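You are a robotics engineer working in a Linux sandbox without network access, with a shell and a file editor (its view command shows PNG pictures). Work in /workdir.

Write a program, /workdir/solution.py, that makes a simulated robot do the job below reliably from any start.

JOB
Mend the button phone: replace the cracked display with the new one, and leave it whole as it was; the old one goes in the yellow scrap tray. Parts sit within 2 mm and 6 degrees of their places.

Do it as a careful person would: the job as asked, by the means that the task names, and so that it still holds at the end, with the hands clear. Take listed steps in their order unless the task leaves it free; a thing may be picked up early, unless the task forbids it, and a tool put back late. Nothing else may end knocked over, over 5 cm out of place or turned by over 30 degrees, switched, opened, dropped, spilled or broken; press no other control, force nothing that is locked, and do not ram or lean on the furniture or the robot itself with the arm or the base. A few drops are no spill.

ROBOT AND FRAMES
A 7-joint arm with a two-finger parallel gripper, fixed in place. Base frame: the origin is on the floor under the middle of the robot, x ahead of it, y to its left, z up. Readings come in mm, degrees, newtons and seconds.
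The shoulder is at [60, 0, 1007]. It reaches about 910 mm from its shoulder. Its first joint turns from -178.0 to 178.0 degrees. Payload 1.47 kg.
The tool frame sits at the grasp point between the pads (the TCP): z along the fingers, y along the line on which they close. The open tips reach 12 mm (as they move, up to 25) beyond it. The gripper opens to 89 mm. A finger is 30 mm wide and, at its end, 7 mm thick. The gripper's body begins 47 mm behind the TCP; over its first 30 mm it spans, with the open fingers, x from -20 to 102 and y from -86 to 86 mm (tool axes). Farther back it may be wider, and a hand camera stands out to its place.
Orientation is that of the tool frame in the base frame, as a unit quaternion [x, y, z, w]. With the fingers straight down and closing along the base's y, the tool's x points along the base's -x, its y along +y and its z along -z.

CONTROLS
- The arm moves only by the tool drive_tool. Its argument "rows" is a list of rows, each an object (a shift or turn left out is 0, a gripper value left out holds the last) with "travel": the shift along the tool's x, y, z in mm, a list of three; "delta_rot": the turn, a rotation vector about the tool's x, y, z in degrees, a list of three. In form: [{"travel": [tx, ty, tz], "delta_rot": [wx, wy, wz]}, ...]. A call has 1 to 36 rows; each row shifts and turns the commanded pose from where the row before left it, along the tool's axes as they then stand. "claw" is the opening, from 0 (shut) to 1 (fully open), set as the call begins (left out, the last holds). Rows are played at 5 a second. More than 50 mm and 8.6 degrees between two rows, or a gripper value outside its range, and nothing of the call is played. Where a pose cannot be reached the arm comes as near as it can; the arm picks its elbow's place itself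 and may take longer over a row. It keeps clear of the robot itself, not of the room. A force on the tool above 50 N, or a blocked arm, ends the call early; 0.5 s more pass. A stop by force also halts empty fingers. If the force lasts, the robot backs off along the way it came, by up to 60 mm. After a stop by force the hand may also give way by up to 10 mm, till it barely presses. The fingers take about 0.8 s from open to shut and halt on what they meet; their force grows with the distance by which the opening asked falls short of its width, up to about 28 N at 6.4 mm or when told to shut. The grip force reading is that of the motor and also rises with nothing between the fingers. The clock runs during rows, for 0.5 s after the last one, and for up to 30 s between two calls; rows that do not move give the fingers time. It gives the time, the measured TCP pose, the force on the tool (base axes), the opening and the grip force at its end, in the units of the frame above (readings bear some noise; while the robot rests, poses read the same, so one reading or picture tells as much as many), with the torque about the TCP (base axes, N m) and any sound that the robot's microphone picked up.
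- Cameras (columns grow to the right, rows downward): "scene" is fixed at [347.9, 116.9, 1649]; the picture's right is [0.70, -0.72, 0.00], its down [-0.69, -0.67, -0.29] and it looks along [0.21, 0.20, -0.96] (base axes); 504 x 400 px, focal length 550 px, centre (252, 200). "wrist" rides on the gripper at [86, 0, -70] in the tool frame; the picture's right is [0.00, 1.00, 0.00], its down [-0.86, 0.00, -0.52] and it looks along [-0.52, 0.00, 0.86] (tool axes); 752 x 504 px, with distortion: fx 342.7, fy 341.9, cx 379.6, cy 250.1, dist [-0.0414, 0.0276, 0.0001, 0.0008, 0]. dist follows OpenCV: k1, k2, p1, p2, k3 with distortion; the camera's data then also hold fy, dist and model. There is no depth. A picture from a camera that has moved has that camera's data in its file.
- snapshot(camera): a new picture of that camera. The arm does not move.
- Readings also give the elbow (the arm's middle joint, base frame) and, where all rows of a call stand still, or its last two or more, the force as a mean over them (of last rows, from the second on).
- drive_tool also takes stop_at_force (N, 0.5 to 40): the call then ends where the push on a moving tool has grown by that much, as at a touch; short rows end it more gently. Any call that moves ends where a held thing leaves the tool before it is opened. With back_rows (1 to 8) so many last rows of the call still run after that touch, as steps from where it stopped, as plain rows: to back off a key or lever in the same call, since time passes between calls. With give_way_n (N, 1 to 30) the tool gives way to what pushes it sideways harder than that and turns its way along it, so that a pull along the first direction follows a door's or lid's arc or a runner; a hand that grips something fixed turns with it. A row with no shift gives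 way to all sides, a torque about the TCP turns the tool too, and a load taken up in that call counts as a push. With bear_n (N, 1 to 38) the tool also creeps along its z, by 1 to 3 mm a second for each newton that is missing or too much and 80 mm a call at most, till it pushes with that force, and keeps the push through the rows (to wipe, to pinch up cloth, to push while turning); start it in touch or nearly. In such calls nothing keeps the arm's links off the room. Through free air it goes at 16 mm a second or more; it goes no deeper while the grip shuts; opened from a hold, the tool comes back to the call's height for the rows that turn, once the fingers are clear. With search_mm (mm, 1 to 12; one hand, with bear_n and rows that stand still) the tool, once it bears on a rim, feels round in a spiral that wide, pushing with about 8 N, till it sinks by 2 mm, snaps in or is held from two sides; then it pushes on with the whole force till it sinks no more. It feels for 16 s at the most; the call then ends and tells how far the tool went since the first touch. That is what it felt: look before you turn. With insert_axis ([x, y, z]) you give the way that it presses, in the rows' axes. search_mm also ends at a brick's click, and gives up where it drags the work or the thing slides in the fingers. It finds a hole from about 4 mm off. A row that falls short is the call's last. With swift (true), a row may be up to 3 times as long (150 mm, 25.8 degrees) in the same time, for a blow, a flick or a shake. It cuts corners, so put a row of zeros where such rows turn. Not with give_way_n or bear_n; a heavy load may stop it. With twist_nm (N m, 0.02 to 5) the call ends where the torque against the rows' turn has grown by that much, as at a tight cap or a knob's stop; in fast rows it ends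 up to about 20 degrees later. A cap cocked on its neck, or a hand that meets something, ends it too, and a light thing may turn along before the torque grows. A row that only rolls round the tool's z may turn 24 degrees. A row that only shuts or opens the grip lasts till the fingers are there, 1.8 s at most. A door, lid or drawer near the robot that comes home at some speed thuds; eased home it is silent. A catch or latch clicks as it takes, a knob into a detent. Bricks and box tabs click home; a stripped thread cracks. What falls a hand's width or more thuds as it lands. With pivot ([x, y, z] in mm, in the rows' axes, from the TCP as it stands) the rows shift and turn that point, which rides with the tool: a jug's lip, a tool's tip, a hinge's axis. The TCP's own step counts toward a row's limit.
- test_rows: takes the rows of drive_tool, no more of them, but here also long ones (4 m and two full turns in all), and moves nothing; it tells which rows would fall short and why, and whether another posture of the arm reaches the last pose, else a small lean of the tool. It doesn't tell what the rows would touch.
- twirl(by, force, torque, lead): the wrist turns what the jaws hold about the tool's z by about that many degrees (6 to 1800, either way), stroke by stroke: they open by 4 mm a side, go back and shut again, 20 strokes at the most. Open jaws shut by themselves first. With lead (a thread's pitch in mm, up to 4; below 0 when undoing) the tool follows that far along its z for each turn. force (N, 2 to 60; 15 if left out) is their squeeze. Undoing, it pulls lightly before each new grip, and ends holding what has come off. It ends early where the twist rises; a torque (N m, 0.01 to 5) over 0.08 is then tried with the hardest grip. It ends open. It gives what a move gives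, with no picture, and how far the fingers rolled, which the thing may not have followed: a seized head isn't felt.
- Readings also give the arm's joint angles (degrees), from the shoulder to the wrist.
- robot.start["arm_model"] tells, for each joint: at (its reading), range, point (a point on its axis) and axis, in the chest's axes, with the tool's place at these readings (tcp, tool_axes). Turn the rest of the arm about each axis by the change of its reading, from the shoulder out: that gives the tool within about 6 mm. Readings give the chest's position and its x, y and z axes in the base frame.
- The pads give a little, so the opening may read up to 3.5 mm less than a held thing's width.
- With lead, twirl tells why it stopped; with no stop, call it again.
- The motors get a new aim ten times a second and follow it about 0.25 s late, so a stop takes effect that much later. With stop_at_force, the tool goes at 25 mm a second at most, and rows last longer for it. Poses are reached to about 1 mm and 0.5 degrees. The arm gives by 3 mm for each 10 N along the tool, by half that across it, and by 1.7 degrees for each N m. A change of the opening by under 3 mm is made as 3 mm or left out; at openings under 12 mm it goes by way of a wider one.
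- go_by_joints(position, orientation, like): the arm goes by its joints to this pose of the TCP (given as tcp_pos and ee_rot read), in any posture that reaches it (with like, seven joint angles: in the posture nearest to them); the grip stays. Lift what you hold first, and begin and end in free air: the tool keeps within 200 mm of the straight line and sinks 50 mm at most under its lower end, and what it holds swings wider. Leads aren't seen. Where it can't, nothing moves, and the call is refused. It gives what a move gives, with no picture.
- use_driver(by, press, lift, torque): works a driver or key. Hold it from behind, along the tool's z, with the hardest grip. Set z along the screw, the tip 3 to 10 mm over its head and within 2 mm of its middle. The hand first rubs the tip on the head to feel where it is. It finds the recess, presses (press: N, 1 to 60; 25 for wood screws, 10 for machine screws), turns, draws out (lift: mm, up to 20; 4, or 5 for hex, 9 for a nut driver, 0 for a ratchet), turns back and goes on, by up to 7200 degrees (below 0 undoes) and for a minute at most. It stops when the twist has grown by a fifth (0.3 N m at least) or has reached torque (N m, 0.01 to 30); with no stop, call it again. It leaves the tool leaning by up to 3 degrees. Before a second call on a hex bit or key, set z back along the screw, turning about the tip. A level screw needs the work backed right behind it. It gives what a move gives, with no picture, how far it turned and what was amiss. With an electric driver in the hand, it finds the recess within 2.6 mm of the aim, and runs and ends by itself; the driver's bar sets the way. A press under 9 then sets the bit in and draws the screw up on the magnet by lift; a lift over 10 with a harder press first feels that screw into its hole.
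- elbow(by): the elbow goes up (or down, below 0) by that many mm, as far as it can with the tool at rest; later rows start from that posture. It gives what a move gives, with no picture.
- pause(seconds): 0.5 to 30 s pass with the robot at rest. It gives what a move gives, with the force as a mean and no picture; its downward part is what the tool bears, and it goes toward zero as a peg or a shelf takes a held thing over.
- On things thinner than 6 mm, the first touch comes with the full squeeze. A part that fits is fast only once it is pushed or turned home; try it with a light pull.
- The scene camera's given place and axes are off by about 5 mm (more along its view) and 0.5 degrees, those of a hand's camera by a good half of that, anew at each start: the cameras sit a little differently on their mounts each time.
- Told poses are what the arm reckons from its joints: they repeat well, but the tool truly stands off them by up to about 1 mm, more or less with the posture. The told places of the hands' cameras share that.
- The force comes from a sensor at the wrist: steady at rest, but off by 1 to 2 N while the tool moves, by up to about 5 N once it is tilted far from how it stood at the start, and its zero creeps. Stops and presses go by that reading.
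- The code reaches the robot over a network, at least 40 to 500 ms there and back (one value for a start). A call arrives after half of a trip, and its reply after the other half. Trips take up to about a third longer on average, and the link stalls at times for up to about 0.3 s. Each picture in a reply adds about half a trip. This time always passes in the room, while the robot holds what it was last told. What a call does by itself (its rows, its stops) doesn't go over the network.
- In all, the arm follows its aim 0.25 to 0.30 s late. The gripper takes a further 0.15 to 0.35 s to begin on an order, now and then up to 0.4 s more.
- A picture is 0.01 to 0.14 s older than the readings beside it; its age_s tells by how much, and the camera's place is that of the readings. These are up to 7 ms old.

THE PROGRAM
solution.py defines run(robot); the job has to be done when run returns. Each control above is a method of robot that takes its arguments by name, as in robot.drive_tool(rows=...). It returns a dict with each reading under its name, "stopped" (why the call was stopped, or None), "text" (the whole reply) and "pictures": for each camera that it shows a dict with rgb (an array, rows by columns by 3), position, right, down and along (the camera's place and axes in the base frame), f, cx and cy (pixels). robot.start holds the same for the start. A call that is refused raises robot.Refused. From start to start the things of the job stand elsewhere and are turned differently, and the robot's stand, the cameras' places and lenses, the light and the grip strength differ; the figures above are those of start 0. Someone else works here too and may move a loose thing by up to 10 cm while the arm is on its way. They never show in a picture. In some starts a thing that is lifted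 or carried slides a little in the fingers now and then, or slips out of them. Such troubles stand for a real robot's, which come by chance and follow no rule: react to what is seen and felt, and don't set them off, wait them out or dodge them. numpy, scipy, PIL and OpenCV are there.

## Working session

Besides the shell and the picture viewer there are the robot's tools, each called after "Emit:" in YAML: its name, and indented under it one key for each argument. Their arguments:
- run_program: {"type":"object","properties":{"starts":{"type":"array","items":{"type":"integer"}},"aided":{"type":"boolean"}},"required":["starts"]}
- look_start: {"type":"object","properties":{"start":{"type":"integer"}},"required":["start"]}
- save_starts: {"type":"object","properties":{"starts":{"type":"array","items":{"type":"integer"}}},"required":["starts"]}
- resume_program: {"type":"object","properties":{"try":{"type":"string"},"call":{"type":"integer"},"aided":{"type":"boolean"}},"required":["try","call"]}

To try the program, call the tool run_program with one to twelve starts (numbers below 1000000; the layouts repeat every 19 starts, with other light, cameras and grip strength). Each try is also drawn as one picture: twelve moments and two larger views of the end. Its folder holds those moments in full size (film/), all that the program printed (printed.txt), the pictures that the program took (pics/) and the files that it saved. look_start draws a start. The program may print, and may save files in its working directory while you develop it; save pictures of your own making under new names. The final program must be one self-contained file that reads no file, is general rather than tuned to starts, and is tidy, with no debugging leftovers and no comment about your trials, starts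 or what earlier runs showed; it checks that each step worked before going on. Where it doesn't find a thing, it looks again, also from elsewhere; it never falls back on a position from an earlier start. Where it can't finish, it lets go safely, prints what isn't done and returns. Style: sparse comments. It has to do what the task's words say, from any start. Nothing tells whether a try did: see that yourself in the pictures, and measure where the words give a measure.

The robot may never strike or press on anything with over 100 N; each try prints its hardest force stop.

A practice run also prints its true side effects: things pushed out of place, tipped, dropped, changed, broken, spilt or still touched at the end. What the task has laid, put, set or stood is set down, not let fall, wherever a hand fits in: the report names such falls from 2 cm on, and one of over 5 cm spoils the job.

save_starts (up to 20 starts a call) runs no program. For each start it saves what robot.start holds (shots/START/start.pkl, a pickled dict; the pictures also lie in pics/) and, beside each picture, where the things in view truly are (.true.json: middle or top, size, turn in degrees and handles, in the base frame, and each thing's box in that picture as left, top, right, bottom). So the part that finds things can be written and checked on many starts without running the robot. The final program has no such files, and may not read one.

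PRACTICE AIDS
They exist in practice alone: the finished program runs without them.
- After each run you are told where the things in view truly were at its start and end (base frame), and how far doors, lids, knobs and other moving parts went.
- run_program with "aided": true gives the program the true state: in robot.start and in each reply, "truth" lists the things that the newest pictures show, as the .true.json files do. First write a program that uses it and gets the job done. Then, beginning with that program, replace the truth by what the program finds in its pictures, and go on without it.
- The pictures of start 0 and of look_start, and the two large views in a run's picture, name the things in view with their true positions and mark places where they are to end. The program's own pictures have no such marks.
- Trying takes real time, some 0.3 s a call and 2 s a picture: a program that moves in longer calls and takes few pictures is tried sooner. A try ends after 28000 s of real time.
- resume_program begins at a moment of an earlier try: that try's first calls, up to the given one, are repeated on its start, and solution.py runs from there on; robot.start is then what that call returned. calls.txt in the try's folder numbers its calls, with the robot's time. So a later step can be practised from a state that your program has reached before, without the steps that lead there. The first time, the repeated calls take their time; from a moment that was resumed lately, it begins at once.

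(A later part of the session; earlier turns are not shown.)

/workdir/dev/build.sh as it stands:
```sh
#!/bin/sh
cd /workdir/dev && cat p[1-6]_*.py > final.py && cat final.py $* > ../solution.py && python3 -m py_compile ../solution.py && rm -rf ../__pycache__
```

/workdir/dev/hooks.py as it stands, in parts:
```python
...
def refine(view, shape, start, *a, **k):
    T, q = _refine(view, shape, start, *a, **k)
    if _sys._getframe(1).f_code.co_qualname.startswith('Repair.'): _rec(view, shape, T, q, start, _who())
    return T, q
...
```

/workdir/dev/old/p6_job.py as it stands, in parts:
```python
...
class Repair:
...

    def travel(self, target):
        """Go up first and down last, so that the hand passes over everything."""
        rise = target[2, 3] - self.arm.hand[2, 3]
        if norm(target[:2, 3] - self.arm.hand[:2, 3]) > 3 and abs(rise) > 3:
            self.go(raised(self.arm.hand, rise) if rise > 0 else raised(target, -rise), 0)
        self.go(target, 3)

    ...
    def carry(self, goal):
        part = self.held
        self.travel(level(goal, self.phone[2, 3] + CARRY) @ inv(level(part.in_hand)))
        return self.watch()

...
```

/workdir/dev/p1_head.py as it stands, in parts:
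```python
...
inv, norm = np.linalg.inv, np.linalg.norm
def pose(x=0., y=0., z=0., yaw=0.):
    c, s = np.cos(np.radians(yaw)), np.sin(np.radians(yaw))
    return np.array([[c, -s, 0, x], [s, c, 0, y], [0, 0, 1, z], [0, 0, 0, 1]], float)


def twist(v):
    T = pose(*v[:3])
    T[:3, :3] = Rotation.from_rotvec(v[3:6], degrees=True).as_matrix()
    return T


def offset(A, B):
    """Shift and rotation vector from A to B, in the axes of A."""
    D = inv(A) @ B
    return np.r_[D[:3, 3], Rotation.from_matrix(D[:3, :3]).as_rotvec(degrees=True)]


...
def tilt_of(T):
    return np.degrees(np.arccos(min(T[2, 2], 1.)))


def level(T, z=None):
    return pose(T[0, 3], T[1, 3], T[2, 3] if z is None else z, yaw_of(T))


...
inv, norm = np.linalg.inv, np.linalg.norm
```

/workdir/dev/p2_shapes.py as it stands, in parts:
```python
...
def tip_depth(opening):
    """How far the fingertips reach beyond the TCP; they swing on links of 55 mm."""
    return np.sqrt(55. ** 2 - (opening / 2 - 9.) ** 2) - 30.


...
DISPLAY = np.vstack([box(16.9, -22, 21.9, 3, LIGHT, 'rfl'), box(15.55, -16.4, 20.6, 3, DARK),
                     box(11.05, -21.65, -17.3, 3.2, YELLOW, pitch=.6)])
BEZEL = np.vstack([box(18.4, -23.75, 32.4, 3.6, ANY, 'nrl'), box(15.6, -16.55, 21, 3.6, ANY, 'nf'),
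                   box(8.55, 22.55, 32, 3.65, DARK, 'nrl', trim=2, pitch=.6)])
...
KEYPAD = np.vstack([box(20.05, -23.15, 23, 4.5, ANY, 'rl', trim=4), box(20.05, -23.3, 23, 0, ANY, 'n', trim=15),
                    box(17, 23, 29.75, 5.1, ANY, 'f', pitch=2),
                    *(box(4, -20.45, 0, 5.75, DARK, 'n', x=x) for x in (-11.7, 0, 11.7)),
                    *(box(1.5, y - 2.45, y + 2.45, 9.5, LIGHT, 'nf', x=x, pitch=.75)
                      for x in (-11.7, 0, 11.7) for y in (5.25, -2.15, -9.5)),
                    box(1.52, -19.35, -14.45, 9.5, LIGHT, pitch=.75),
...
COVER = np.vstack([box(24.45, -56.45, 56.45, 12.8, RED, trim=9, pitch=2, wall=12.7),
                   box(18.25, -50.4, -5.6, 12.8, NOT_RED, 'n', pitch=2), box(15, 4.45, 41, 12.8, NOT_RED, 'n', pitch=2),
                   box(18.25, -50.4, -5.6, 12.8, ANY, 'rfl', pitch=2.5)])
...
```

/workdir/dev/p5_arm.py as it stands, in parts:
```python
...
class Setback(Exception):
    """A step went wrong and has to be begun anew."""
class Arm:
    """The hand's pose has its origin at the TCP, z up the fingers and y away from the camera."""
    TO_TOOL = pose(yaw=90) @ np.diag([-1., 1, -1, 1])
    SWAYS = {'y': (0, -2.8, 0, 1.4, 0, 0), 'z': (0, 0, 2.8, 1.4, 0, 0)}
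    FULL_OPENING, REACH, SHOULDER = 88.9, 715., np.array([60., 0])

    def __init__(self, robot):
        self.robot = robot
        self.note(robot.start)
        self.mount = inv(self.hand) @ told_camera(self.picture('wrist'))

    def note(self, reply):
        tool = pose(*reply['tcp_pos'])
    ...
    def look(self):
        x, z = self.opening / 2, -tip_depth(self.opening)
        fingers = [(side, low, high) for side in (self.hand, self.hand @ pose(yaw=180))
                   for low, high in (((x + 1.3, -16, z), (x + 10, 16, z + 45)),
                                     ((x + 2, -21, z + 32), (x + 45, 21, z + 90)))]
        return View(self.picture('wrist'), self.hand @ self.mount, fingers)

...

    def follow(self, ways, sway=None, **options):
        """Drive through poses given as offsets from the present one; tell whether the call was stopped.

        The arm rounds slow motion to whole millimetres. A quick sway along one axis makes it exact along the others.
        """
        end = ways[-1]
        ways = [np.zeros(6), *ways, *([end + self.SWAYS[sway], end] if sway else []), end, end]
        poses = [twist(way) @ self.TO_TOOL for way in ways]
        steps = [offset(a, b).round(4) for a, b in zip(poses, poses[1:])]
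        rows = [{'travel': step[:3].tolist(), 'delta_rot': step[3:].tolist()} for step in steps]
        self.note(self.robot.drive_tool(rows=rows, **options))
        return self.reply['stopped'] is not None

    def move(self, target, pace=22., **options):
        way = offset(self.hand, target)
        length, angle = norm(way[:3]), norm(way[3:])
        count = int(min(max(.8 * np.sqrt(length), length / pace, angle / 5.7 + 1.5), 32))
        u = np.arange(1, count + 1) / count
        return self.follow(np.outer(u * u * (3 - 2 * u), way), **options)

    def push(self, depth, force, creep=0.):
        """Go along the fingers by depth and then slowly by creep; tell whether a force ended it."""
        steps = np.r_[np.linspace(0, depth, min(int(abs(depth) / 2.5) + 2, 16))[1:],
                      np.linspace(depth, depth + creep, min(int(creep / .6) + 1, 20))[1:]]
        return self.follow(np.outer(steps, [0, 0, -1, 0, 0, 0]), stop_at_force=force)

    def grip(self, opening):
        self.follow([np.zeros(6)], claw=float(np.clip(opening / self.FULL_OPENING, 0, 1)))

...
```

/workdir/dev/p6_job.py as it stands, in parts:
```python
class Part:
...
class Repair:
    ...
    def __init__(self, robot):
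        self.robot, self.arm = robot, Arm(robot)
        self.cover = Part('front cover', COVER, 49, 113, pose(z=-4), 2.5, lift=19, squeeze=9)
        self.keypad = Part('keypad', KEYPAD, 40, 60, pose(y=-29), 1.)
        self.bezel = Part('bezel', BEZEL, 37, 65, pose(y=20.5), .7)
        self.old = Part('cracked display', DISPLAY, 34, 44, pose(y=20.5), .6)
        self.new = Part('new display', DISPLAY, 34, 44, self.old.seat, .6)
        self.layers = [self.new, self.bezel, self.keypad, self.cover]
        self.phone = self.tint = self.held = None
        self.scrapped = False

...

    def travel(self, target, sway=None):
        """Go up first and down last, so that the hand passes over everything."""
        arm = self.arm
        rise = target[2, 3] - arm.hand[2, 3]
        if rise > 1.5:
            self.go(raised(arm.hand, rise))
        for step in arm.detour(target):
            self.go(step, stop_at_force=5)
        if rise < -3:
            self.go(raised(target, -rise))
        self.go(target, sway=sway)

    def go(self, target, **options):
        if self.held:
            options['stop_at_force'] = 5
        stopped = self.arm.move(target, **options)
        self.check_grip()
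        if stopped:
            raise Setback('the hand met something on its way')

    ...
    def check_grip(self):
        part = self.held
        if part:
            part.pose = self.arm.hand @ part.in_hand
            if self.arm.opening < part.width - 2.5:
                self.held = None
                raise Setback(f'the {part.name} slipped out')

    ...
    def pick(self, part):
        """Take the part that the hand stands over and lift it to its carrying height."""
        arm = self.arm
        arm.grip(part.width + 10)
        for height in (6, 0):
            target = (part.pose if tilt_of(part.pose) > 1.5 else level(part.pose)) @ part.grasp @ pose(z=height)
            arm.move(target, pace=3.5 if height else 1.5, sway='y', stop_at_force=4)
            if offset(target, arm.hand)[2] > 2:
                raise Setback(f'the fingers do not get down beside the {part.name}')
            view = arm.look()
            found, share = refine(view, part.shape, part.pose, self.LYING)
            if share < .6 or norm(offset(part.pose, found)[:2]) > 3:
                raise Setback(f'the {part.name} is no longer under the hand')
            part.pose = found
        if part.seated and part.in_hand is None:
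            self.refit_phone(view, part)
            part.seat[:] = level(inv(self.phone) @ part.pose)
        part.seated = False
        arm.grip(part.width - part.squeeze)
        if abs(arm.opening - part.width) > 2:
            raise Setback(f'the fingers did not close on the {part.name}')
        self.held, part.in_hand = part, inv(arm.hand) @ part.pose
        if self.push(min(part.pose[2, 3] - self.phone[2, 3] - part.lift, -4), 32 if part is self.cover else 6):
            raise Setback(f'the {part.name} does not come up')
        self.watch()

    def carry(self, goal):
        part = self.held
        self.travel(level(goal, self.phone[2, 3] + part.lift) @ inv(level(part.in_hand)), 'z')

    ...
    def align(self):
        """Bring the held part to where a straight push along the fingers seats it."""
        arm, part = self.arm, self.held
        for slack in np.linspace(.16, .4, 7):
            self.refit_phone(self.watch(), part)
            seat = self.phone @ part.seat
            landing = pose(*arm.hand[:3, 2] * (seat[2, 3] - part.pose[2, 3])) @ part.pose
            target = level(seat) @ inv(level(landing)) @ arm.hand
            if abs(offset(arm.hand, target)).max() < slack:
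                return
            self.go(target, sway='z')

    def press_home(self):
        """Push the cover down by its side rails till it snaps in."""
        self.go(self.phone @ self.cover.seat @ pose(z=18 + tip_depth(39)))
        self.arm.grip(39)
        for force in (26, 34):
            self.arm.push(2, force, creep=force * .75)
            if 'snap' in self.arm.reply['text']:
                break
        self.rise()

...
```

View /workdir/runs/016_start10/film.png

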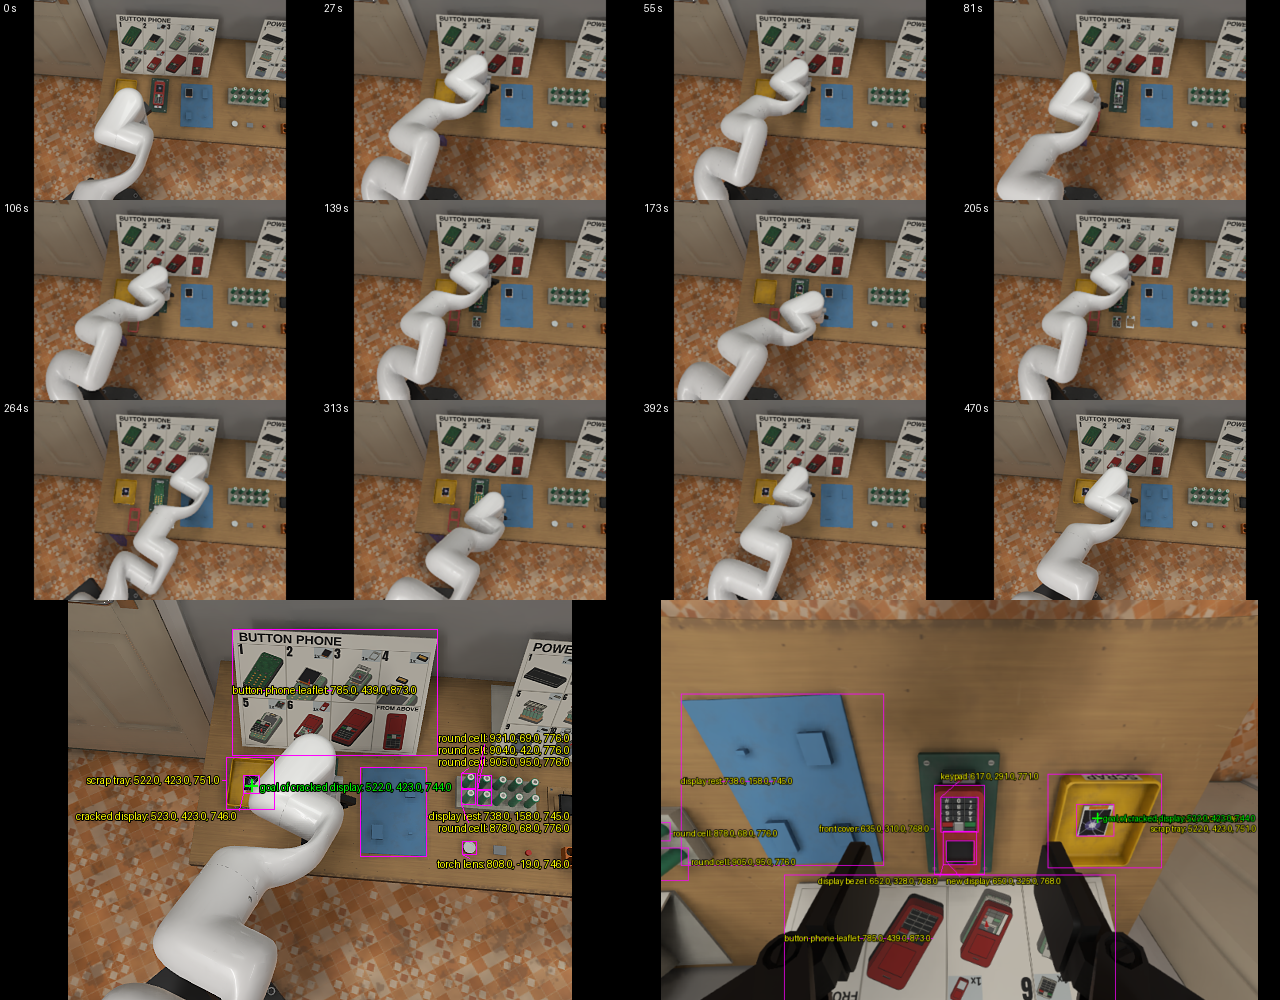

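```bash
cd /workdir/dev && grep -h "out of reach" -A3 ../runs/016_start10/log.txt | cut -c1-260; python3 - <<'E'
def sub(s,a,b,new):
    i=s.index(a);j=s.index(b,i);return s[:i]+new+s[j:]
s=open('p5_arm.py').read()
s=s.replace("    SWAYS = {'y': (0, -2.8, 0, 1.4, 0, 0), 'z': (0, 0, 2.8, 1.4, 0, 0)}\n","")
s=sub(s,"    def follow(","        steps = [offset",'''    def follow(self, ways, **options):
        """Drive through poses given as offsets from the present one; tell whether the call was stopped."""
        poses = [twist(way) @ self.TO_TOOL for way in (np.zeros(6), *ways, ways[-1], ways[-1])]
''')
s=s.replace("    def push(self, depth",'''    def nudge(self, target, slack):
        """Correct the axes that are off by more than slack; tell whether there were any."""
        way = offset(self.hand, target)
        axes = abs(way) > slack
        if axes.any():
            # Small moves are rounded to whole steps, so go out by several and come back.
            self.follow([axes * np.array([3.7, 3.7, 3.7, 1.6, 1.6, 1.6]), axes * way * np.where(abs(way) > 1, 1, .7)])
        return axes.any()

    def push(self, depth''')
open('p5_arm.py','w').write(s)
s=open('p6_job.py').read()
s=s.replace("def travel(self, target, sway=None)","def travel(self, target)").replace("self.go(target, sway=sway)","self.go(target)").replace("inv(level(part.in_hand)), 'z')","inv(level(part.in_hand)))")
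s=sub(s,"        self.cover = Part","        self.layers =","""        self.cover = Part('front cover', COVER, 49, 113, pose(y=-.2, z=-4.1), 2.5, lift=19, squeeze=9)
        self.keypad = Part('keypad', KEYPAD, 40, 60, pose(y=-28.9, z=-.2), .6)
        self.bezel = Part('bezel', BEZEL, 37, 65, pose(y=20.6), .2)
        self.old = Part('cracked display', DISPLAY, 34, 44, pose(y=20.6), 0)
        self.new = Part('new display', DISPLAY, 34, 44, pose(y=20.6), -.4)
""")
s=sub(s,"        for height in (6, 0):","            view = arm.look()","""        for height, slack in ((6, (.3, 1, 9, .7, .7, .5)), (0, (9, 9, .45, 9, 9, 9))):
            target = (part.pose if tilt_of(part.pose) > 1.5 else level(part.pose)) @ part.grasp @ pose(z=height)
            if arm.move(target, pace=3.5 if height else 1.2, stop_at_force=4):
                if offset(target, arm.hand)[2] > 2.5:
                    raise Setback(f'the fingers do not get down beside the {part.name}')
            else:
                for _ in range(2):
                    arm.nudge(target, slack)
""")
s=sub(s,"        if part.seated and part.in_hand is None:","        part.seated = False","")
s=s.replace("""            view = arm.look()
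            found, share = refine(view, part.shape, part.pose, self.LYING)
            if share < .6 or""","""            found, share = refine(arm.look(), part.shape, part.pose, self.LYING)
            if share < .6 or""")
s=s.replace("np.linspace(.16, .4, 7)","np.linspace(.26, .5, 7)")
s=sub(s,"            target = level(seat) @ inv","    def press_home","""            if not arm.nudge(level(seat) @ inv(level(landing)) @ arm.hand, slack):
                return
            self.check_grip()

""")
s=s.replace("pose(z=18 + tip_depth(39)))\n        self.arm.grip(39)","pose(0, 9, 18 + tip_depth(33)))\n        self.arm.grip(33)")
s=s.replace("for force in (26, 34):","for force in (25, 33):").replace("creep=force * .75","creep=force")
open('p6_job.py','w').write(s)
E
./build.sh hooks.py
```

```text
108 243s put_in/find/travel [135.0 10.0 111.3 -0.1 -0.2 0.8] F [-0.2 0.1 -0.2] w 88.3 0.0 J [-36 26 145] out of reach, approached as far as the arm can: row 2 (row 2: the arm is stretched; short by 4.0 mm and 0.0 de
109 246s put_in/find/travel [139.1 18.3 51.4 0.1 0.1 2.4] F [0.1 -0.1 0.0] w 88.3 0.0 J [-20 26 146]
110 248s put_in/find [139.2 18.3 51.6 0.1 0.1 2.4] F [0.2 0.0 0.0] w 56.4 0.2 J [-20 26 146]
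   v35 put_in/find DISPLAY 1.00 [139.93 19.15 -15.31 -0.12 0.22 2.07] hand [0.81 0.64 -66.93 -0.25 0.14 -0.36] 
```

Emit:
run_program:
  starts: [0,3,4,5,6,7]
  aided: true

```text
start 0: the program ran to its end; ended at 519 s after 313 calls; force stops 0; side effects: none; picture: runs/017_start0/film.png
truly, at the start (base frame, mm): new display middle [689.0, 223.0, 753.0], turned -58.0 degrees; display bezel middle [582.0, 327.0, 769.0], turned -45.0 degrees; keypad middle [546.0, 292.0, 771.0], turned -45.0 degrees; front cover middle [564.0, 310.0, 768.0], turned -45.0 degrees; cracked display middle [579.0, 324.0, 768.0], turned -45.0 degrees; yellow scrap tray top [451.0, 423.0, 744.0], turned -45.0 degrees; scrap tray middle [451.0, 423.0, 751.0], turned -45.0 degrees; display rest middle [663.0, 162.0, 745.0], turned -58.0 degrees
truly, at the end (base frame, mm): new display middle [579.0, 324.0, 768.0], turned -45.0 degrees; display bezel middle [562.0, 253.0, 753.0], turned -45.0 degrees; earpiece middle [617.0, 240.0, 742.0], turned 0.0 degrees; keypad middle [473.0, 218.0, 745.0], turned -45.0 degrees; cracked display middle [452.0, 423.0, 746.0], turned -39.0 degrees; yellow scrap tray top [451.0, 423.0, 744.0], turned -45.0 degrees; scrap tray middle [451.0, 423.0, 751.0], turned -45.0 degrees; button phone leaflet middle [678.0, 492.0, 873.0], turned -46.0 degrees; display rest middle [663.0, 162.0, 745.0], turned -58.0 degrees; round cell middle [834.0, 95.0, 776.0], turned -45.0 degrees; round cell middle [808.0, 68.0, 776.0], turned -45.0 degrees; round cell middle [860.0, 69.0, 776.0], turned -45.0 degrees; round cell middle [833.0, 42.0, 776.0], turned -45.0 degrees; torch lens middle [738.0, -19.0, 746.0], turned -45.0 degrees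; round cell middle [885.0, 44.0, 776.0], turned -45.0 degrees; cell rack middle [872.0, 30.0, 749.0], turned -45.0 degrees
Trying again: the bezel slipped out.
Trying again: the fingers did not close on the bezel.
Trying again: the fingers did not close on the bezel.
Trying again: the fingers did not close on the bezel.
Trying again: the fingers did not close on the bezel.
Trying again: the fingers did not close on the bezel.
Trying again: the fingers did not close on the bezel.
Trying again: the fingers did not close on the bezel.
Trying again: the fingers did not close on the bezel.
Trying again: the fingers did not close on the bezel.
Trying again: the fingers did not close on the bezel.
Trying again: the fingers did not close on the bezel.
Trying again: the fingers do not get down beside the bezel.
Trying again: the fingers did not close on the bezel.
Trying again: the fingers did not close on the bezel.
Stopped: too many steps went wrong. Not done: fitting the bezel, fitting the keypad, fitting the front cover

start 3: the program ran to its end; ended at 408 s after 208 calls; force stops 0; side effects: none; picture: runs/017_start3/film.png
truly, at the start (base frame, mm): new display middle [611.0, 294.0, 753.0], turned -47.0 degrees; display bezel middle [547.0, 363.0, 769.0], turned -45.0 degrees; keypad middle [511.0, 327.0, 771.0], turned -45.0 degrees; front cover middle [529.0, 345.0, 768.0], turned -45.0 degrees; cracked display middle [544.0, 360.0, 768.0], turned -45.0 degrees; yellow scrap tray top [416.0, 458.0, 744.0], turned -45.0 degrees; display rest middle [597.0, 229.0, 745.0], turned -47.0 degrees; scrap tray middle [416.0, 458.0, 751.0], turned -45.0 degrees
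truly, at the end (base frame, mm): new display middle [544.0, 359.0, 768.0], turned -45.0 degrees; display bezel middle [547.0, 362.0, 768.0], turned -45.0 degrees; keypad middle [511.0, 327.0, 771.0], turned -45.0 degrees; front cover middle [529.0, 345.0, 768.0], turned -45.0 degrees; cracked display middle [415.0, 458.0, 746.0], turned -34.0 degrees; yellow scrap tray top [416.0, 458.0, 744.0], turned -45.0 degrees; display rest middle [597.0, 229.0, 745.0], turned -47.0 degrees; scrap tray middle [416.0, 458.0, 751.0], turned -45.0 degrees; button phone leaflet middle [659.0, 509.0, 873.0], turned -42.0 degrees; round cell middle [772.0, 103.0, 776.0], turned -45.0 degrees; torch lens middle [702.0, 16.0, 746.0], turned -45.0 degrees; round cell middle [799.0, 130.0, 776.0], turned -45.0 degrees; round cell middle [798.0, 78.0, 776.0], turned -45.0 degrees; round cell middle [825.0, 104.0, 776.0], turned -45.0 degrees

start 4: the program ran to its end; ended at 521 s after 246 calls; force stops 0; side effects: none; picture: runs/017_start4/film.png
truly, at the start (base frame, mm): new display middle [594.0, 264.0, 753.0], turned -36.0 degrees; display bezel middle [511.0, 398.0, 769.0], turned -45.0 degrees; keypad middle [476.0, 362.0, 771.0], turned -45.0 degrees; front cover middle [494.0, 380.0, 768.0], turned -45.0 degrees; cracked display middle [508.0, 395.0, 768.0], turned -45.0 degrees; yellow scrap tray top [381.0, 493.0, 744.0], turned -45.0 degrees; scrap tray middle [381.0, 493.0, 751.0], turned -45.0 degrees
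truly, at the end (base frame, mm): new display middle [508.0, 395.0, 768.0], turned -45.0 degrees; display bezel middle [511.0, 398.0, 769.0], turned -45.0 degrees; earpiece middle [455.0, 229.0, 742.0], turned 136.0 degrees; keypad middle [476.0, 362.0, 771.0], turned -45.0 degrees; front cover middle [494.0, 380.0, 768.0], turned -45.0 degrees; cracked display middle [381.0, 494.0, 746.0], turned -29.0 degrees; yellow scrap tray top [381.0, 493.0, 744.0], turned -45.0 degrees; scrap tray middle [381.0, 493.0, 751.0], turned -45.0 degrees; display rest middle [592.0, 197.0, 745.0], turned -36.0 degrees; button phone leaflet middle [640.0, 520.0, 873.0], turned -45.0 degrees; round cell middle [737.0, 138.0, 776.0], turned -45.0 degrees; torch lens middle [667.0, 51.0, 746.0], turned -45.0 degrees; round cell middle [764.0, 165.0, 776.0], turned -45.0 degrees; round cell middle [762.0, 113.0, 776.0], turned -45.0 degrees; round cell middle [789.0, 140.0, 776.0], turned -45.0 degrees
Trying again: the bezel slipped out.
Trying again: the keypad slipped out.

start 5: the program ran to its end; ended at 398 s after 209 calls; force stops 0; side effects: none; picture: runs/017_start5/film.png
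truly, at the start (base frame, mm): new display middle [602.0, 303.0, 753.0], turned -43.0 degrees; keypad middle [476.0, 362.0, 771.0], turned -45.0 degrees; front cover middle [494.0, 380.0, 768.0], turned -45.0 degrees; cracked display middle [508.0, 395.0, 768.0], turned -45.0 degrees; yellow scrap tray top [381.0, 493.0, 744.0], turned -45.0 degrees; torch lens middle [667.0, 51.0, 746.0], turned -45.0 degrees; port cover middle [716.0, 2.0, 744.0], turned -45.0 degrees; power button middle [762.0, -44.0, 745.0], turned -45.0 degrees; round cell middle [737.0, 138.0, 776.0], turned -45.0 degrees; round cell middle [762.0, 113.0, 776.0], turned -45.0 degrees; display rest middle [592.0, 237.0, 745.0], turned -43.0 degrees; round cell middle [788.0, 88.0, 776.0], turned -45.0 degrees; round cell middle [813.0, 62.0, 776.0], turned -45.0 degrees
truly, at the end (base frame, mm): new display middle [508.0, 395.0, 768.0], turned -45.0 degrees; display bezel middle [511.0, 398.0, 769.0], turned -45.0 degrees; keypad middle [475.0, 362.0, 771.0], turned -45.0 degrees; front cover middle [494.0, 380.0, 768.0], turned -45.0 degrees; cracked display middle [381.0, 495.0, 746.0], turned -29.0 degrees; yellow scrap tray top [381.0, 494.0, 744.0], turned -45.0 degrees; display rest middle [592.0, 237.0, 745.0], turned -43.0 degrees; scrap tray middle [381.0, 494.0, 751.0], turned -45.0 degrees; button phone leaflet middle [672.0, 479.0, 873.0], turned -46.0 degrees; round cell middle [737.0, 138.0, 776.0], turned -45.0 degrees; torch lens middle [667.0, 51.0, 746.0], turned -45.0 degrees; round cell middle [764.0, 165.0, 776.0], turned -45.0 degrees; round cell middle [762.0, 113.0, 776.0], turned -45.0 degrees; round cell middle [789.0, 140.0, 776.0], turned -45.0 degrees

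start 6: the program ran to its end; ended at 406 s after 208 calls; force stops 0; side effects: none; picture: runs/017_start6/film.png
truly, at the start (base frame, mm): new display middle [644.0, 312.0, 753.0], turned -48.0 degrees; display bezel middle [582.0, 398.0, 769.0], turned -45.0 degrees; keypad middle [546.0, 362.0, 771.0], turned -45.0 degrees; front cover middle [564.0, 380.0, 768.0], turned -45.0 degrees; cracked display middle [579.0, 395.0, 768.0], turned -45.0 degrees; yellow scrap tray top [451.0, 493.0, 744.0], turned -45.0 degrees; scrap tray middle [451.0, 493.0, 751.0], turned -45.0 degrees
truly, at the end (base frame, mm): new display middle [579.0, 395.0, 768.0], turned -45.0 degrees; display bezel middle [582.0, 398.0, 769.0], turned -45.0 degrees; keypad middle [546.0, 362.0, 771.0], turned -45.0 degrees; front cover middle [564.0, 380.0, 768.0], turned -45.0 degrees; cracked display middle [451.0, 493.0, 746.0], turned -34.0 degrees; yellow scrap tray top [451.0, 493.0, 744.0], turned -45.0 degrees; display rest middle [629.0, 247.0, 745.0], turned -48.0 degrees; scrap tray middle [451.0, 493.0, 751.0], turned -45.0 degrees; button phone leaflet middle [733.0, 494.0, 873.0], turned -48.0 degrees; round cell middle [808.0, 138.0, 776.0], turned -45.0 degrees; round cell middle [834.0, 165.0, 776.0], turned -45.0 degrees; round cell middle [833.0, 113.0, 776.0], turned -45.0 degrees; round cell middle [860.0, 140.0, 776.0], turned -45.0 degrees

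start 7: the program ran to its end; ended at 171 s after 68 calls; force stops 0; side effects: none; picture: runs/017_start7/film.png
truly, at the start (base frame, mm): new display middle [605.0, 359.0, 753.0], turned -53.0 degrees; display bezel middle [511.0, 469.0, 769.0], turned -45.0 degrees; keypad middle [476.0, 433.0, 771.0], turned -45.0 degrees; front cover middle [494.0, 451.0, 768.0], turned -45.0 degrees; cracked display middle [509.0, 466.0, 768.0], turned -45.0 degrees; yellow scrap tray top [381.0, 564.0, 744.0], turned -45.0 degrees; display rest middle [584.0, 295.0, 745.0], turned -53.0 degrees; scrap tray middle [381.0, 564.0, 751.0], turned -45.0 degrees
truly, at the end (base frame, mm): new display middle [605.0, 359.0, 753.0], turned -53.0 degrees; display bezel middle [511.0, 469.0, 769.0], turned -45.0 degrees; earpiece middle [528.0, 485.0, 772.0], turned -45.0 degrees; keypad middle [312.0, 422.0, 745.0], turned 45.0 degrees; front cover middle [395.0, 351.0, 746.0], turned 45.0 degrees; cracked display middle [509.0, 466.0, 768.0], turned -45.0 degrees; yellow scrap tray top [381.0, 564.0, 744.0], turned -45.0 degrees; scrap tray middle [381.0, 564.0, 751.0], turned -45.0 degrees; display rest middle [584.0, 295.0, 745.0], turned -53.0 degrees; button phone leaflet middle [655.0, 587.0, 873.0], turned -44.0 degrees; round cell middle [737.0, 209.0, 776.0], turned -45.0 degrees
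Stopped: there is no room for the bezel. Not done: scrapping the old display, fitting the new display, fitting the keypad, fitting the front cover
```

```bash
cd /workdir/dev && ls -la && wc -l p*.py hooks.py && cat p1_head.py p2_shapes.py p3_view.py
```

```text
total 43656
drwxr-xr-x 3 agent agent     4096 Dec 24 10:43 .
drwxr-xr-x 7 agent agent     4096 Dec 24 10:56 ..
-rw-r--r-- 1 agent agent 44458804 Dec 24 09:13 V0.pkl
-rw-r--r-- 1 agent agent     2382 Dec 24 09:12 ba.py
-rw-r--r-- 1 agent agent     2693 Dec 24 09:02 base.py
-rwxr-xr-x 1 agent agent      157 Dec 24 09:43 build.sh
-rw-r--r-- 1 agent agent     1074 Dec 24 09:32 draw.py
-rw-r--r-- 1 agent agent     1133 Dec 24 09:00 e1.py
-rw-r--r-- 1 agent agent     1756 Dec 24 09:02 e2.py
-rw-r--r-- 1 agent agent      973 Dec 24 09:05 e3.py
-rw-r--r-- 1 agent agent     2826 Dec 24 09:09 e4.py
-rw-r--r-- 1 agent agent     2125 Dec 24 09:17 e5.py
-rw-r--r-- 1 agent agent      761 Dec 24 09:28 e6.py
-rw-r--r-- 1 agent agent     1850 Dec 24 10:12 e7.py
-rw-r--r-- 1 agent agent    38216 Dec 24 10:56 final.py
-rw-r--r-- 1 agent agent     1025 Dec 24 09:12 fing.py
-rw-r--r-- 1 agent agent     2216 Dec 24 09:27 fing2.py
-rw-r--r-- 1 agent agent     4599 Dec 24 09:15 geo.py
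-rw-r--r-- 1 agent agent     4889 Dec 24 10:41 geo2.py
-rw-r--r-- 1 agent agent     4473 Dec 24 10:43 hooks.py
-rw-r--r-- 1 agent agent     1154 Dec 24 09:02 kin.py
-rw-r--r-- 1 agent agent      594 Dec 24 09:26 lay.py
-rwxr-xr-x 1 agent agent      193 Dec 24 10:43 lg.sh
-rw-r--r-- 1 agent agent      696 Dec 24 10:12 mo.py
drwxr-xr-x 2 agent agent     4096 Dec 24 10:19 old
-rw-r--r-- 1 agent agent     1912 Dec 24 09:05 ortho.py
-rw-r--r-- 1 agent agent     1507 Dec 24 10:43 p1_head.py
-rw-r--r-- 1 agent agent     4315 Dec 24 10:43 p2_shapes.py
-rw-r--r-- 1 agent agent     4056 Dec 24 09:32 p3_view.py
-rw-r--r-- 1 agent agent     6746 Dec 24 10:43 p4_find.py
-rw-r--r-- 1 agent agent     4912 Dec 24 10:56 p5_arm.py
-rw-r--r-- 1 agent agent    16680 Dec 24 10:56 p6_job.py
-rw-r--r-- 1 agent agent     1755 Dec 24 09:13 pnp.py
-rw-r--r-- 1 agent agent     1569 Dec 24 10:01 rv.py
-rw-r--r-- 1 agent agent      943 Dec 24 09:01 show.py
-rw-r--r-- 1 agent agent      951 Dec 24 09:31 t1.py
-rw-r--r-- 1 agent agent      390 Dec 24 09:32 t2.py
-rw-r--r-- 1 agent agent     1255 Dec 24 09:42 t3.py
-rw-r--r-- 1 agent agent      892 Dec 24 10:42 t4.py
-rw-r--r-- 1 agent agent      176 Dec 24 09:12 x0.npy
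   56 p1_head.py
   72 p2_shapes.py
   73 p3_view.py
  121 p4_find.py
  101 p5_arm.py
  377 p6_job.py
   28 pnp.py
   73 hooks.py
  901 total
"""Replace the cracked display of the button phone.

Cover, keypad and bezel (with the earpiece in it) are lifted off and laid aside, the cracked display goes to the
scrap tray, and the phone is built up again round the new one. Things are found by fitting edge models to the
pictures. Lengths are in mm and angles in degrees; a pose is a 4 x 4 matrix whose y runs to the top of the phone.
"""
from functools import lru_cache
from itertools import product
from math import atan2

import cv2
import numpy as np
from scipy.spatial.transform import Rotation

inv, norm = np.linalg.inv, np.linalg.norm


def pose(x=0., y=0., z=0., yaw=0.):
    c, s = np.cos(np.radians(yaw)), np.sin(np.radians(yaw))
    return np.array([[c, -s, 0, x], [s, c, 0, y], [0, 0, 1, z], [0, 0, 0, 1]], float)


def twist(v):
    T = pose(*v[:3])
    T[:3, :3] = Rotation.from_rotvec(v[3:6], degrees=True).as_matrix()
    return T


def offset(A, B):
    """Shift and rotation vector from A to B, in the axes of A."""
    D = inv(A) @ B
    return np.r_[D[:3, 3], Rotation.from_matrix(D[:3, :3]).as_rotvec(degrees=True)]


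def apply(T, points):
    return np.asarray(points, float) @ T[:3, :3].T + T[:3, 3]


def yaw_of(T):
    return np.degrees(np.arctan2(T[1, 0], T[0, 0]))


def tilt_of(T):
    return np.degrees(np.arccos(min(T[2, 2], 1.)))


def level(T, z=None):
    return pose(T[0, 3], T[1, 3], T[2, 3] if z is None else z, yaw_of(T))


def raised(T, dz):
    return pose(z=dz) @ T


inv, norm = np.linalg.inv, np.linalg.norm

# A shape is a table of edge samples: point, direction, colour weights and the height of the wall below the point.
# The thing lies on the left of the direction, where the weighted colour is higher.
LIGHT, DARK, ANY = (.33, .34, .33), (-.33, -.34, -.33), (0, 0, 0)
RED, NOT_RED, GREEN, YELLOW = (.8, -.6, -.2), (-.8, .6, .2), (-.8, .8, 0), (.5, .3, -.8)


def line(a, b, colour, pitch=1.2, wall=0.):
    a, b = np.array(a, float), np.array(b, float)
    n = max(1, round(norm(b - a) / pitch))
    return np.array([np.r_[a + (b - a) * (i + .5) / n, (b - a) / norm(b - a), colour, wall] for i in range(n)])


def arc(x, y, z, r, colour, n=12, start=0, span=360, wall=0.):
    angles = np.radians(start + span * (np.arange(n) + .5) / n)
    return np.array([[x + r * c, y + r * s, z, -s, c, 0, *colour, wall]
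                     for c, s in zip(np.cos(angles), np.sin(angles))])


def box(half, y0, y1, z, colour, sides='nrfl', x=0., trim=1., pitch=1.2, wall=0.):
    """The near, right, far and left sides of a level rectangle."""
    x0, x1 = x - half, x + half
    ends = {'n': ((x0 + trim, y0, z), (x1 - trim, y0, z)), 'r': ((x1, y0 + trim, z), (x1, y1 - trim, z)),
            'f': ((x1 - trim, y1, z), (x0 + trim, y1, z)), 'l': ((x0, y1 - trim, z), (x0, y0 + trim, z))}
    return np.vstack([line(*ends[side], colour, pitch, wall) for side in sides])


def placed(T, shape):
    return np.c_[apply(T, shape[:, :3]), shape[:, 3:6] @ T[:3, :3].T, shape[:, 6:]]


def tip_depth(opening):
    """How far the fingertips reach beyond the TCP; they swing on links of 55 mm."""
    return np.sqrt(55. ** 2 - (opening / 2 - 9.) ** 2) - 30.


def finger_shape(opening):
    outline = [((0, 15.28, 32), (0, 15.28, 6), 1.3), ((0, 10, 0), (0, -10, 0), 1.3),
               ((3, -14.75, .53), (6, -14.75, .53), .3), ((7, -15.28, 4), (7, -15.28, 14), 1.3),
               ((7.23, -13.96, 14), (7.23, -13.96, 29), 1.5)]
    return np.vstack([placed(pose(side * opening / 2, 0, 1.2 - tip_depth(opening)),
                             line(np.multiply(a, (side, 1, 1)), np.multiply(b, (side, 1, 1)), colour, pitch))
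                      for side, colour in ((1, DARK), (-1, LIGHT)) for a, b, pitch in outline])


# The phone's frame lies in the middle of the board's top, a part's frame under the place where it is gripped.
TABLE = -26.
JIG = np.vstack([box(41.8, -83.9, 83.9, -19.9, NOT_RED, 'nrl', trim=5, pitch=6, wall=5.9),
                 arc(0, -63, -6.4, 4.05, RED, 24),
                 *(arc(x, y, -17.85, 3, LIGHT) for x in (-33.1, 33.1) for y in (-75.1, 75.1))])
BOARD = np.vstack([JIG, *(arc(x, y, 0, 2.55, RED) for x in (-11.95, 0, 11.95)
                          for y in (-13.25, -22.2, -30.15, -38.1, -46.1))])
DISPLAY = np.vstack([box(16.9, -22, 21.9, 3, LIGHT, 'rfl'), box(15.55, -16.4, 20.6, 3, DARK),
                     box(11.05, -21.65, -17.3, 3.2, YELLOW, pitch=.6)])
BEZEL = np.vstack([box(18.4, -23.75, 32.4, 3.6, ANY, 'nrl'), box(15.6, -16.55, 21, 3.6, ANY, 'nf'),
                   box(8.55, 22.55, 32, 3.65, DARK, 'nrl', trim=2, pitch=.6)])
EARPIECE = box(5.4, 25.15, 29.4, 7.1, LIGHT, pitch=.8)
KEYPAD = np.vstack([box(20.05, -23.15, 23, 4.5, ANY, 'rl', trim=4), box(20.05, -23.3, 23, 0, ANY, 'n', trim=15),
                    box(17, 23, 29.75, 5.1, ANY, 'f', pitch=2),
                    *(box(4, -20.45, 0, 5.75, DARK, 'n', x=x) for x in (-11.7, 0, 11.7)),
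                    *(box(1.5, y - 2.45, y + 2.45, 9.5, LIGHT, 'nf', x=x, pitch=.75)
                      for x in (-11.7, 0, 11.7) for y in (5.25, -2.15, -9.5)),
                    box(1.52, -19.35, -14.45, 9.5, LIGHT, pitch=.75),
                    *(box(5.45, 10, 15.35, 9.3, colour, 'rfl', x=x, pitch=.8)
                      for x, colour in ((-11.7, GREEN), (11.7, RED))),
                    *(box(5.45, 16, 21.9, 9.3, DARK, 'f', x=x) for x in (-11.7, 11.7))])
COVER = np.vstack([box(24.45, -56.45, 56.45, 12.8, RED, trim=9, pitch=2, wall=12.7),
                   box(18.25, -50.4, -5.6, 12.8, NOT_RED, 'n', pitch=2), box(15, 4.45, 41, 12.8, NOT_RED, 'n', pitch=2),
                   box(18.25, -50.4, -5.6, 12.8, ANY, 'rfl', pitch=2.5)])
PHONE = np.vstack([JIG, box(41.8, 0, 83.9, -19.9, NOT_RED, 'f', trim=5, pitch=6), placed(pose(z=-4), COVER[::2])])
TRAY = box(50, -60, 60, 20.2, YELLOW, trim=8, pitch=3, wall=3)


def told_camera(picture):
    camera = pose(*picture['position'])
    axes = np.array([picture['right'], picture['down'], picture['along']], float).T
    camera[:3, :3] = Rotation.from_matrix(axes).as_matrix()
    return camera


class View:
    """A picture in linear light, its camera's pose and the blocks (pose, low and high corner) that hide parts of it."""

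    def __init__(self, picture, camera=None, blocks=()):
        self.rgb = (np.asarray(picture['rgb'], np.float32) / 255) ** 2.2
        self.camera = told_camera(picture) if camera is None else camera
        self.focal = np.array([picture['f'], picture.get('fy', picture['f'])])
        self.centre = np.array([picture['cx'], picture['cy']])
        self.dist = picture.get('dist', np.zeros(5))
        self.blocks = list(blocks)

    def project(self, points):
        q = apply(inv(self.camera), points)
        depth = np.maximum(q[..., 2], 1.)
        x, y = np.clip(q[..., 0] / depth, -3, 3), np.clip(q[..., 1] / depth, -3, 3)
        k1, k2, p1, p2, k3 = self.dist
        r = x * x + y * y
        g = 1 + r * (k1 + r * (k2 + r * k3))
        bent = [x * g + 2 * p1 * x * y + p2 * (r + 2 * x * x), y * g + 2 * p2 * x * y + p1 * (r + 2 * y * y)]
        return np.stack(bent, -1) * self.focal + self.centre

    def sample(self, uv, method=cv2.INTER_CUBIC):
        uv = uv.astype(np.float32)
        return cv2.remap(self.rgb, uv[..., 0], uv[..., 1], method, borderMode=cv2.BORDER_CONSTANT)

    def plan(self, T, cells, cell):
        """Log colours of the plane of T on a square grid, y by x, as if seen from above."""
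        steps = cell * np.arange(-cells, cells + 1)
        grid = np.stack(np.broadcast_arrays(steps, steps[:, None], 0), -1)
        return np.log(self.sample(self.project(apply(T, grid)), cv2.INTER_LINEAR) + .01)

    def visible(self, shape, T):
        """The samples of a shape at T that show; a wall that faces the camera is outlined by its foot."""
        shape = shape.copy()
        toward = apply(inv(T), self.camera[:3, 3]) - shape[:, :3]
        shape[:, 2] -= shape[:, 9] * (toward[:, 0] * shape[:, 4] > toward[:, 1] * shape[:, 3])
        points = apply(T, shape[:, :3])
        uv = self.project(points)
        seen = ((uv > 5) & (uv < np.array(self.rgb.shape[1::-1]) - 6)).all(-1)
        for frame, low, high in self.blocks:
            eye = apply(inv(frame), self.camera[:3, 3])
            ray = apply(inv(frame), points) - eye + 1e-9
            a, b = (np.array(low) - eye) / ray, (np.array(high) - eye) / ray
            seen &= np.minimum(a, b).max(-1) > np.minimum(np.maximum(a, b).min(-1), 1)
        return shape[seen]

    def edges(self, shape, T, reach):
        """For each sample, the best edge within reach pixels across it: its place, normal and strength."""
        uv = self.project(apply(T, shape[:, :3]))
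        along = self.project(apply(T, shape[:, :3] + .2 * shape[:, 3:6])) - uv
        along /= norm(along, axis=1, keepdims=True) + 1e-9
        normal = np.stack([along[:, 1], -along[:, 0]], 1)
        steps = np.arange(-reach - 1.5, reach + 1.51, .5)
        path = uv[:, None] + steps[:, None] * normal[:, None]
        profile = sum(self.sample(path + k * along[:, None]) for k in (-1, 0, 1)).clip(0) / 3
        slope = norm(profile[:, 4:] + profile[:, 3:-1] - profile[:, 1:-3] - profile[:, :-4], axis=2)
        before, here, after, steps = slope[:, :-2], slope[:, 1:-1], slope[:, 2:], steps[3:-3]
        contrast = np.log((profile[:, 5:-1] + .005) / (profile[:, 1:-5] + .005))
        signed = (contrast * shape[:, None, 6:9]).sum(2)
        strength = np.where(shape[:, 6:9].any(1)[:, None], signed, .5 * norm(contrast, axis=2))
        peaks = np.where((here >= before) & (here > after), strength, 0)
        best = np.arange(len(uv)), np.argmax(np.minimum(peaks, .5) / (1 + (steps / reach) ** 2), 1)
        shift = .25 * (after - before)[best] / np.maximum((2 * here - before - after)[best], 1e-9)
        return uv + (steps[best[1]] + np.clip(shift, -.5, .5))[:, None] * normal, normal, peaks[best]
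```

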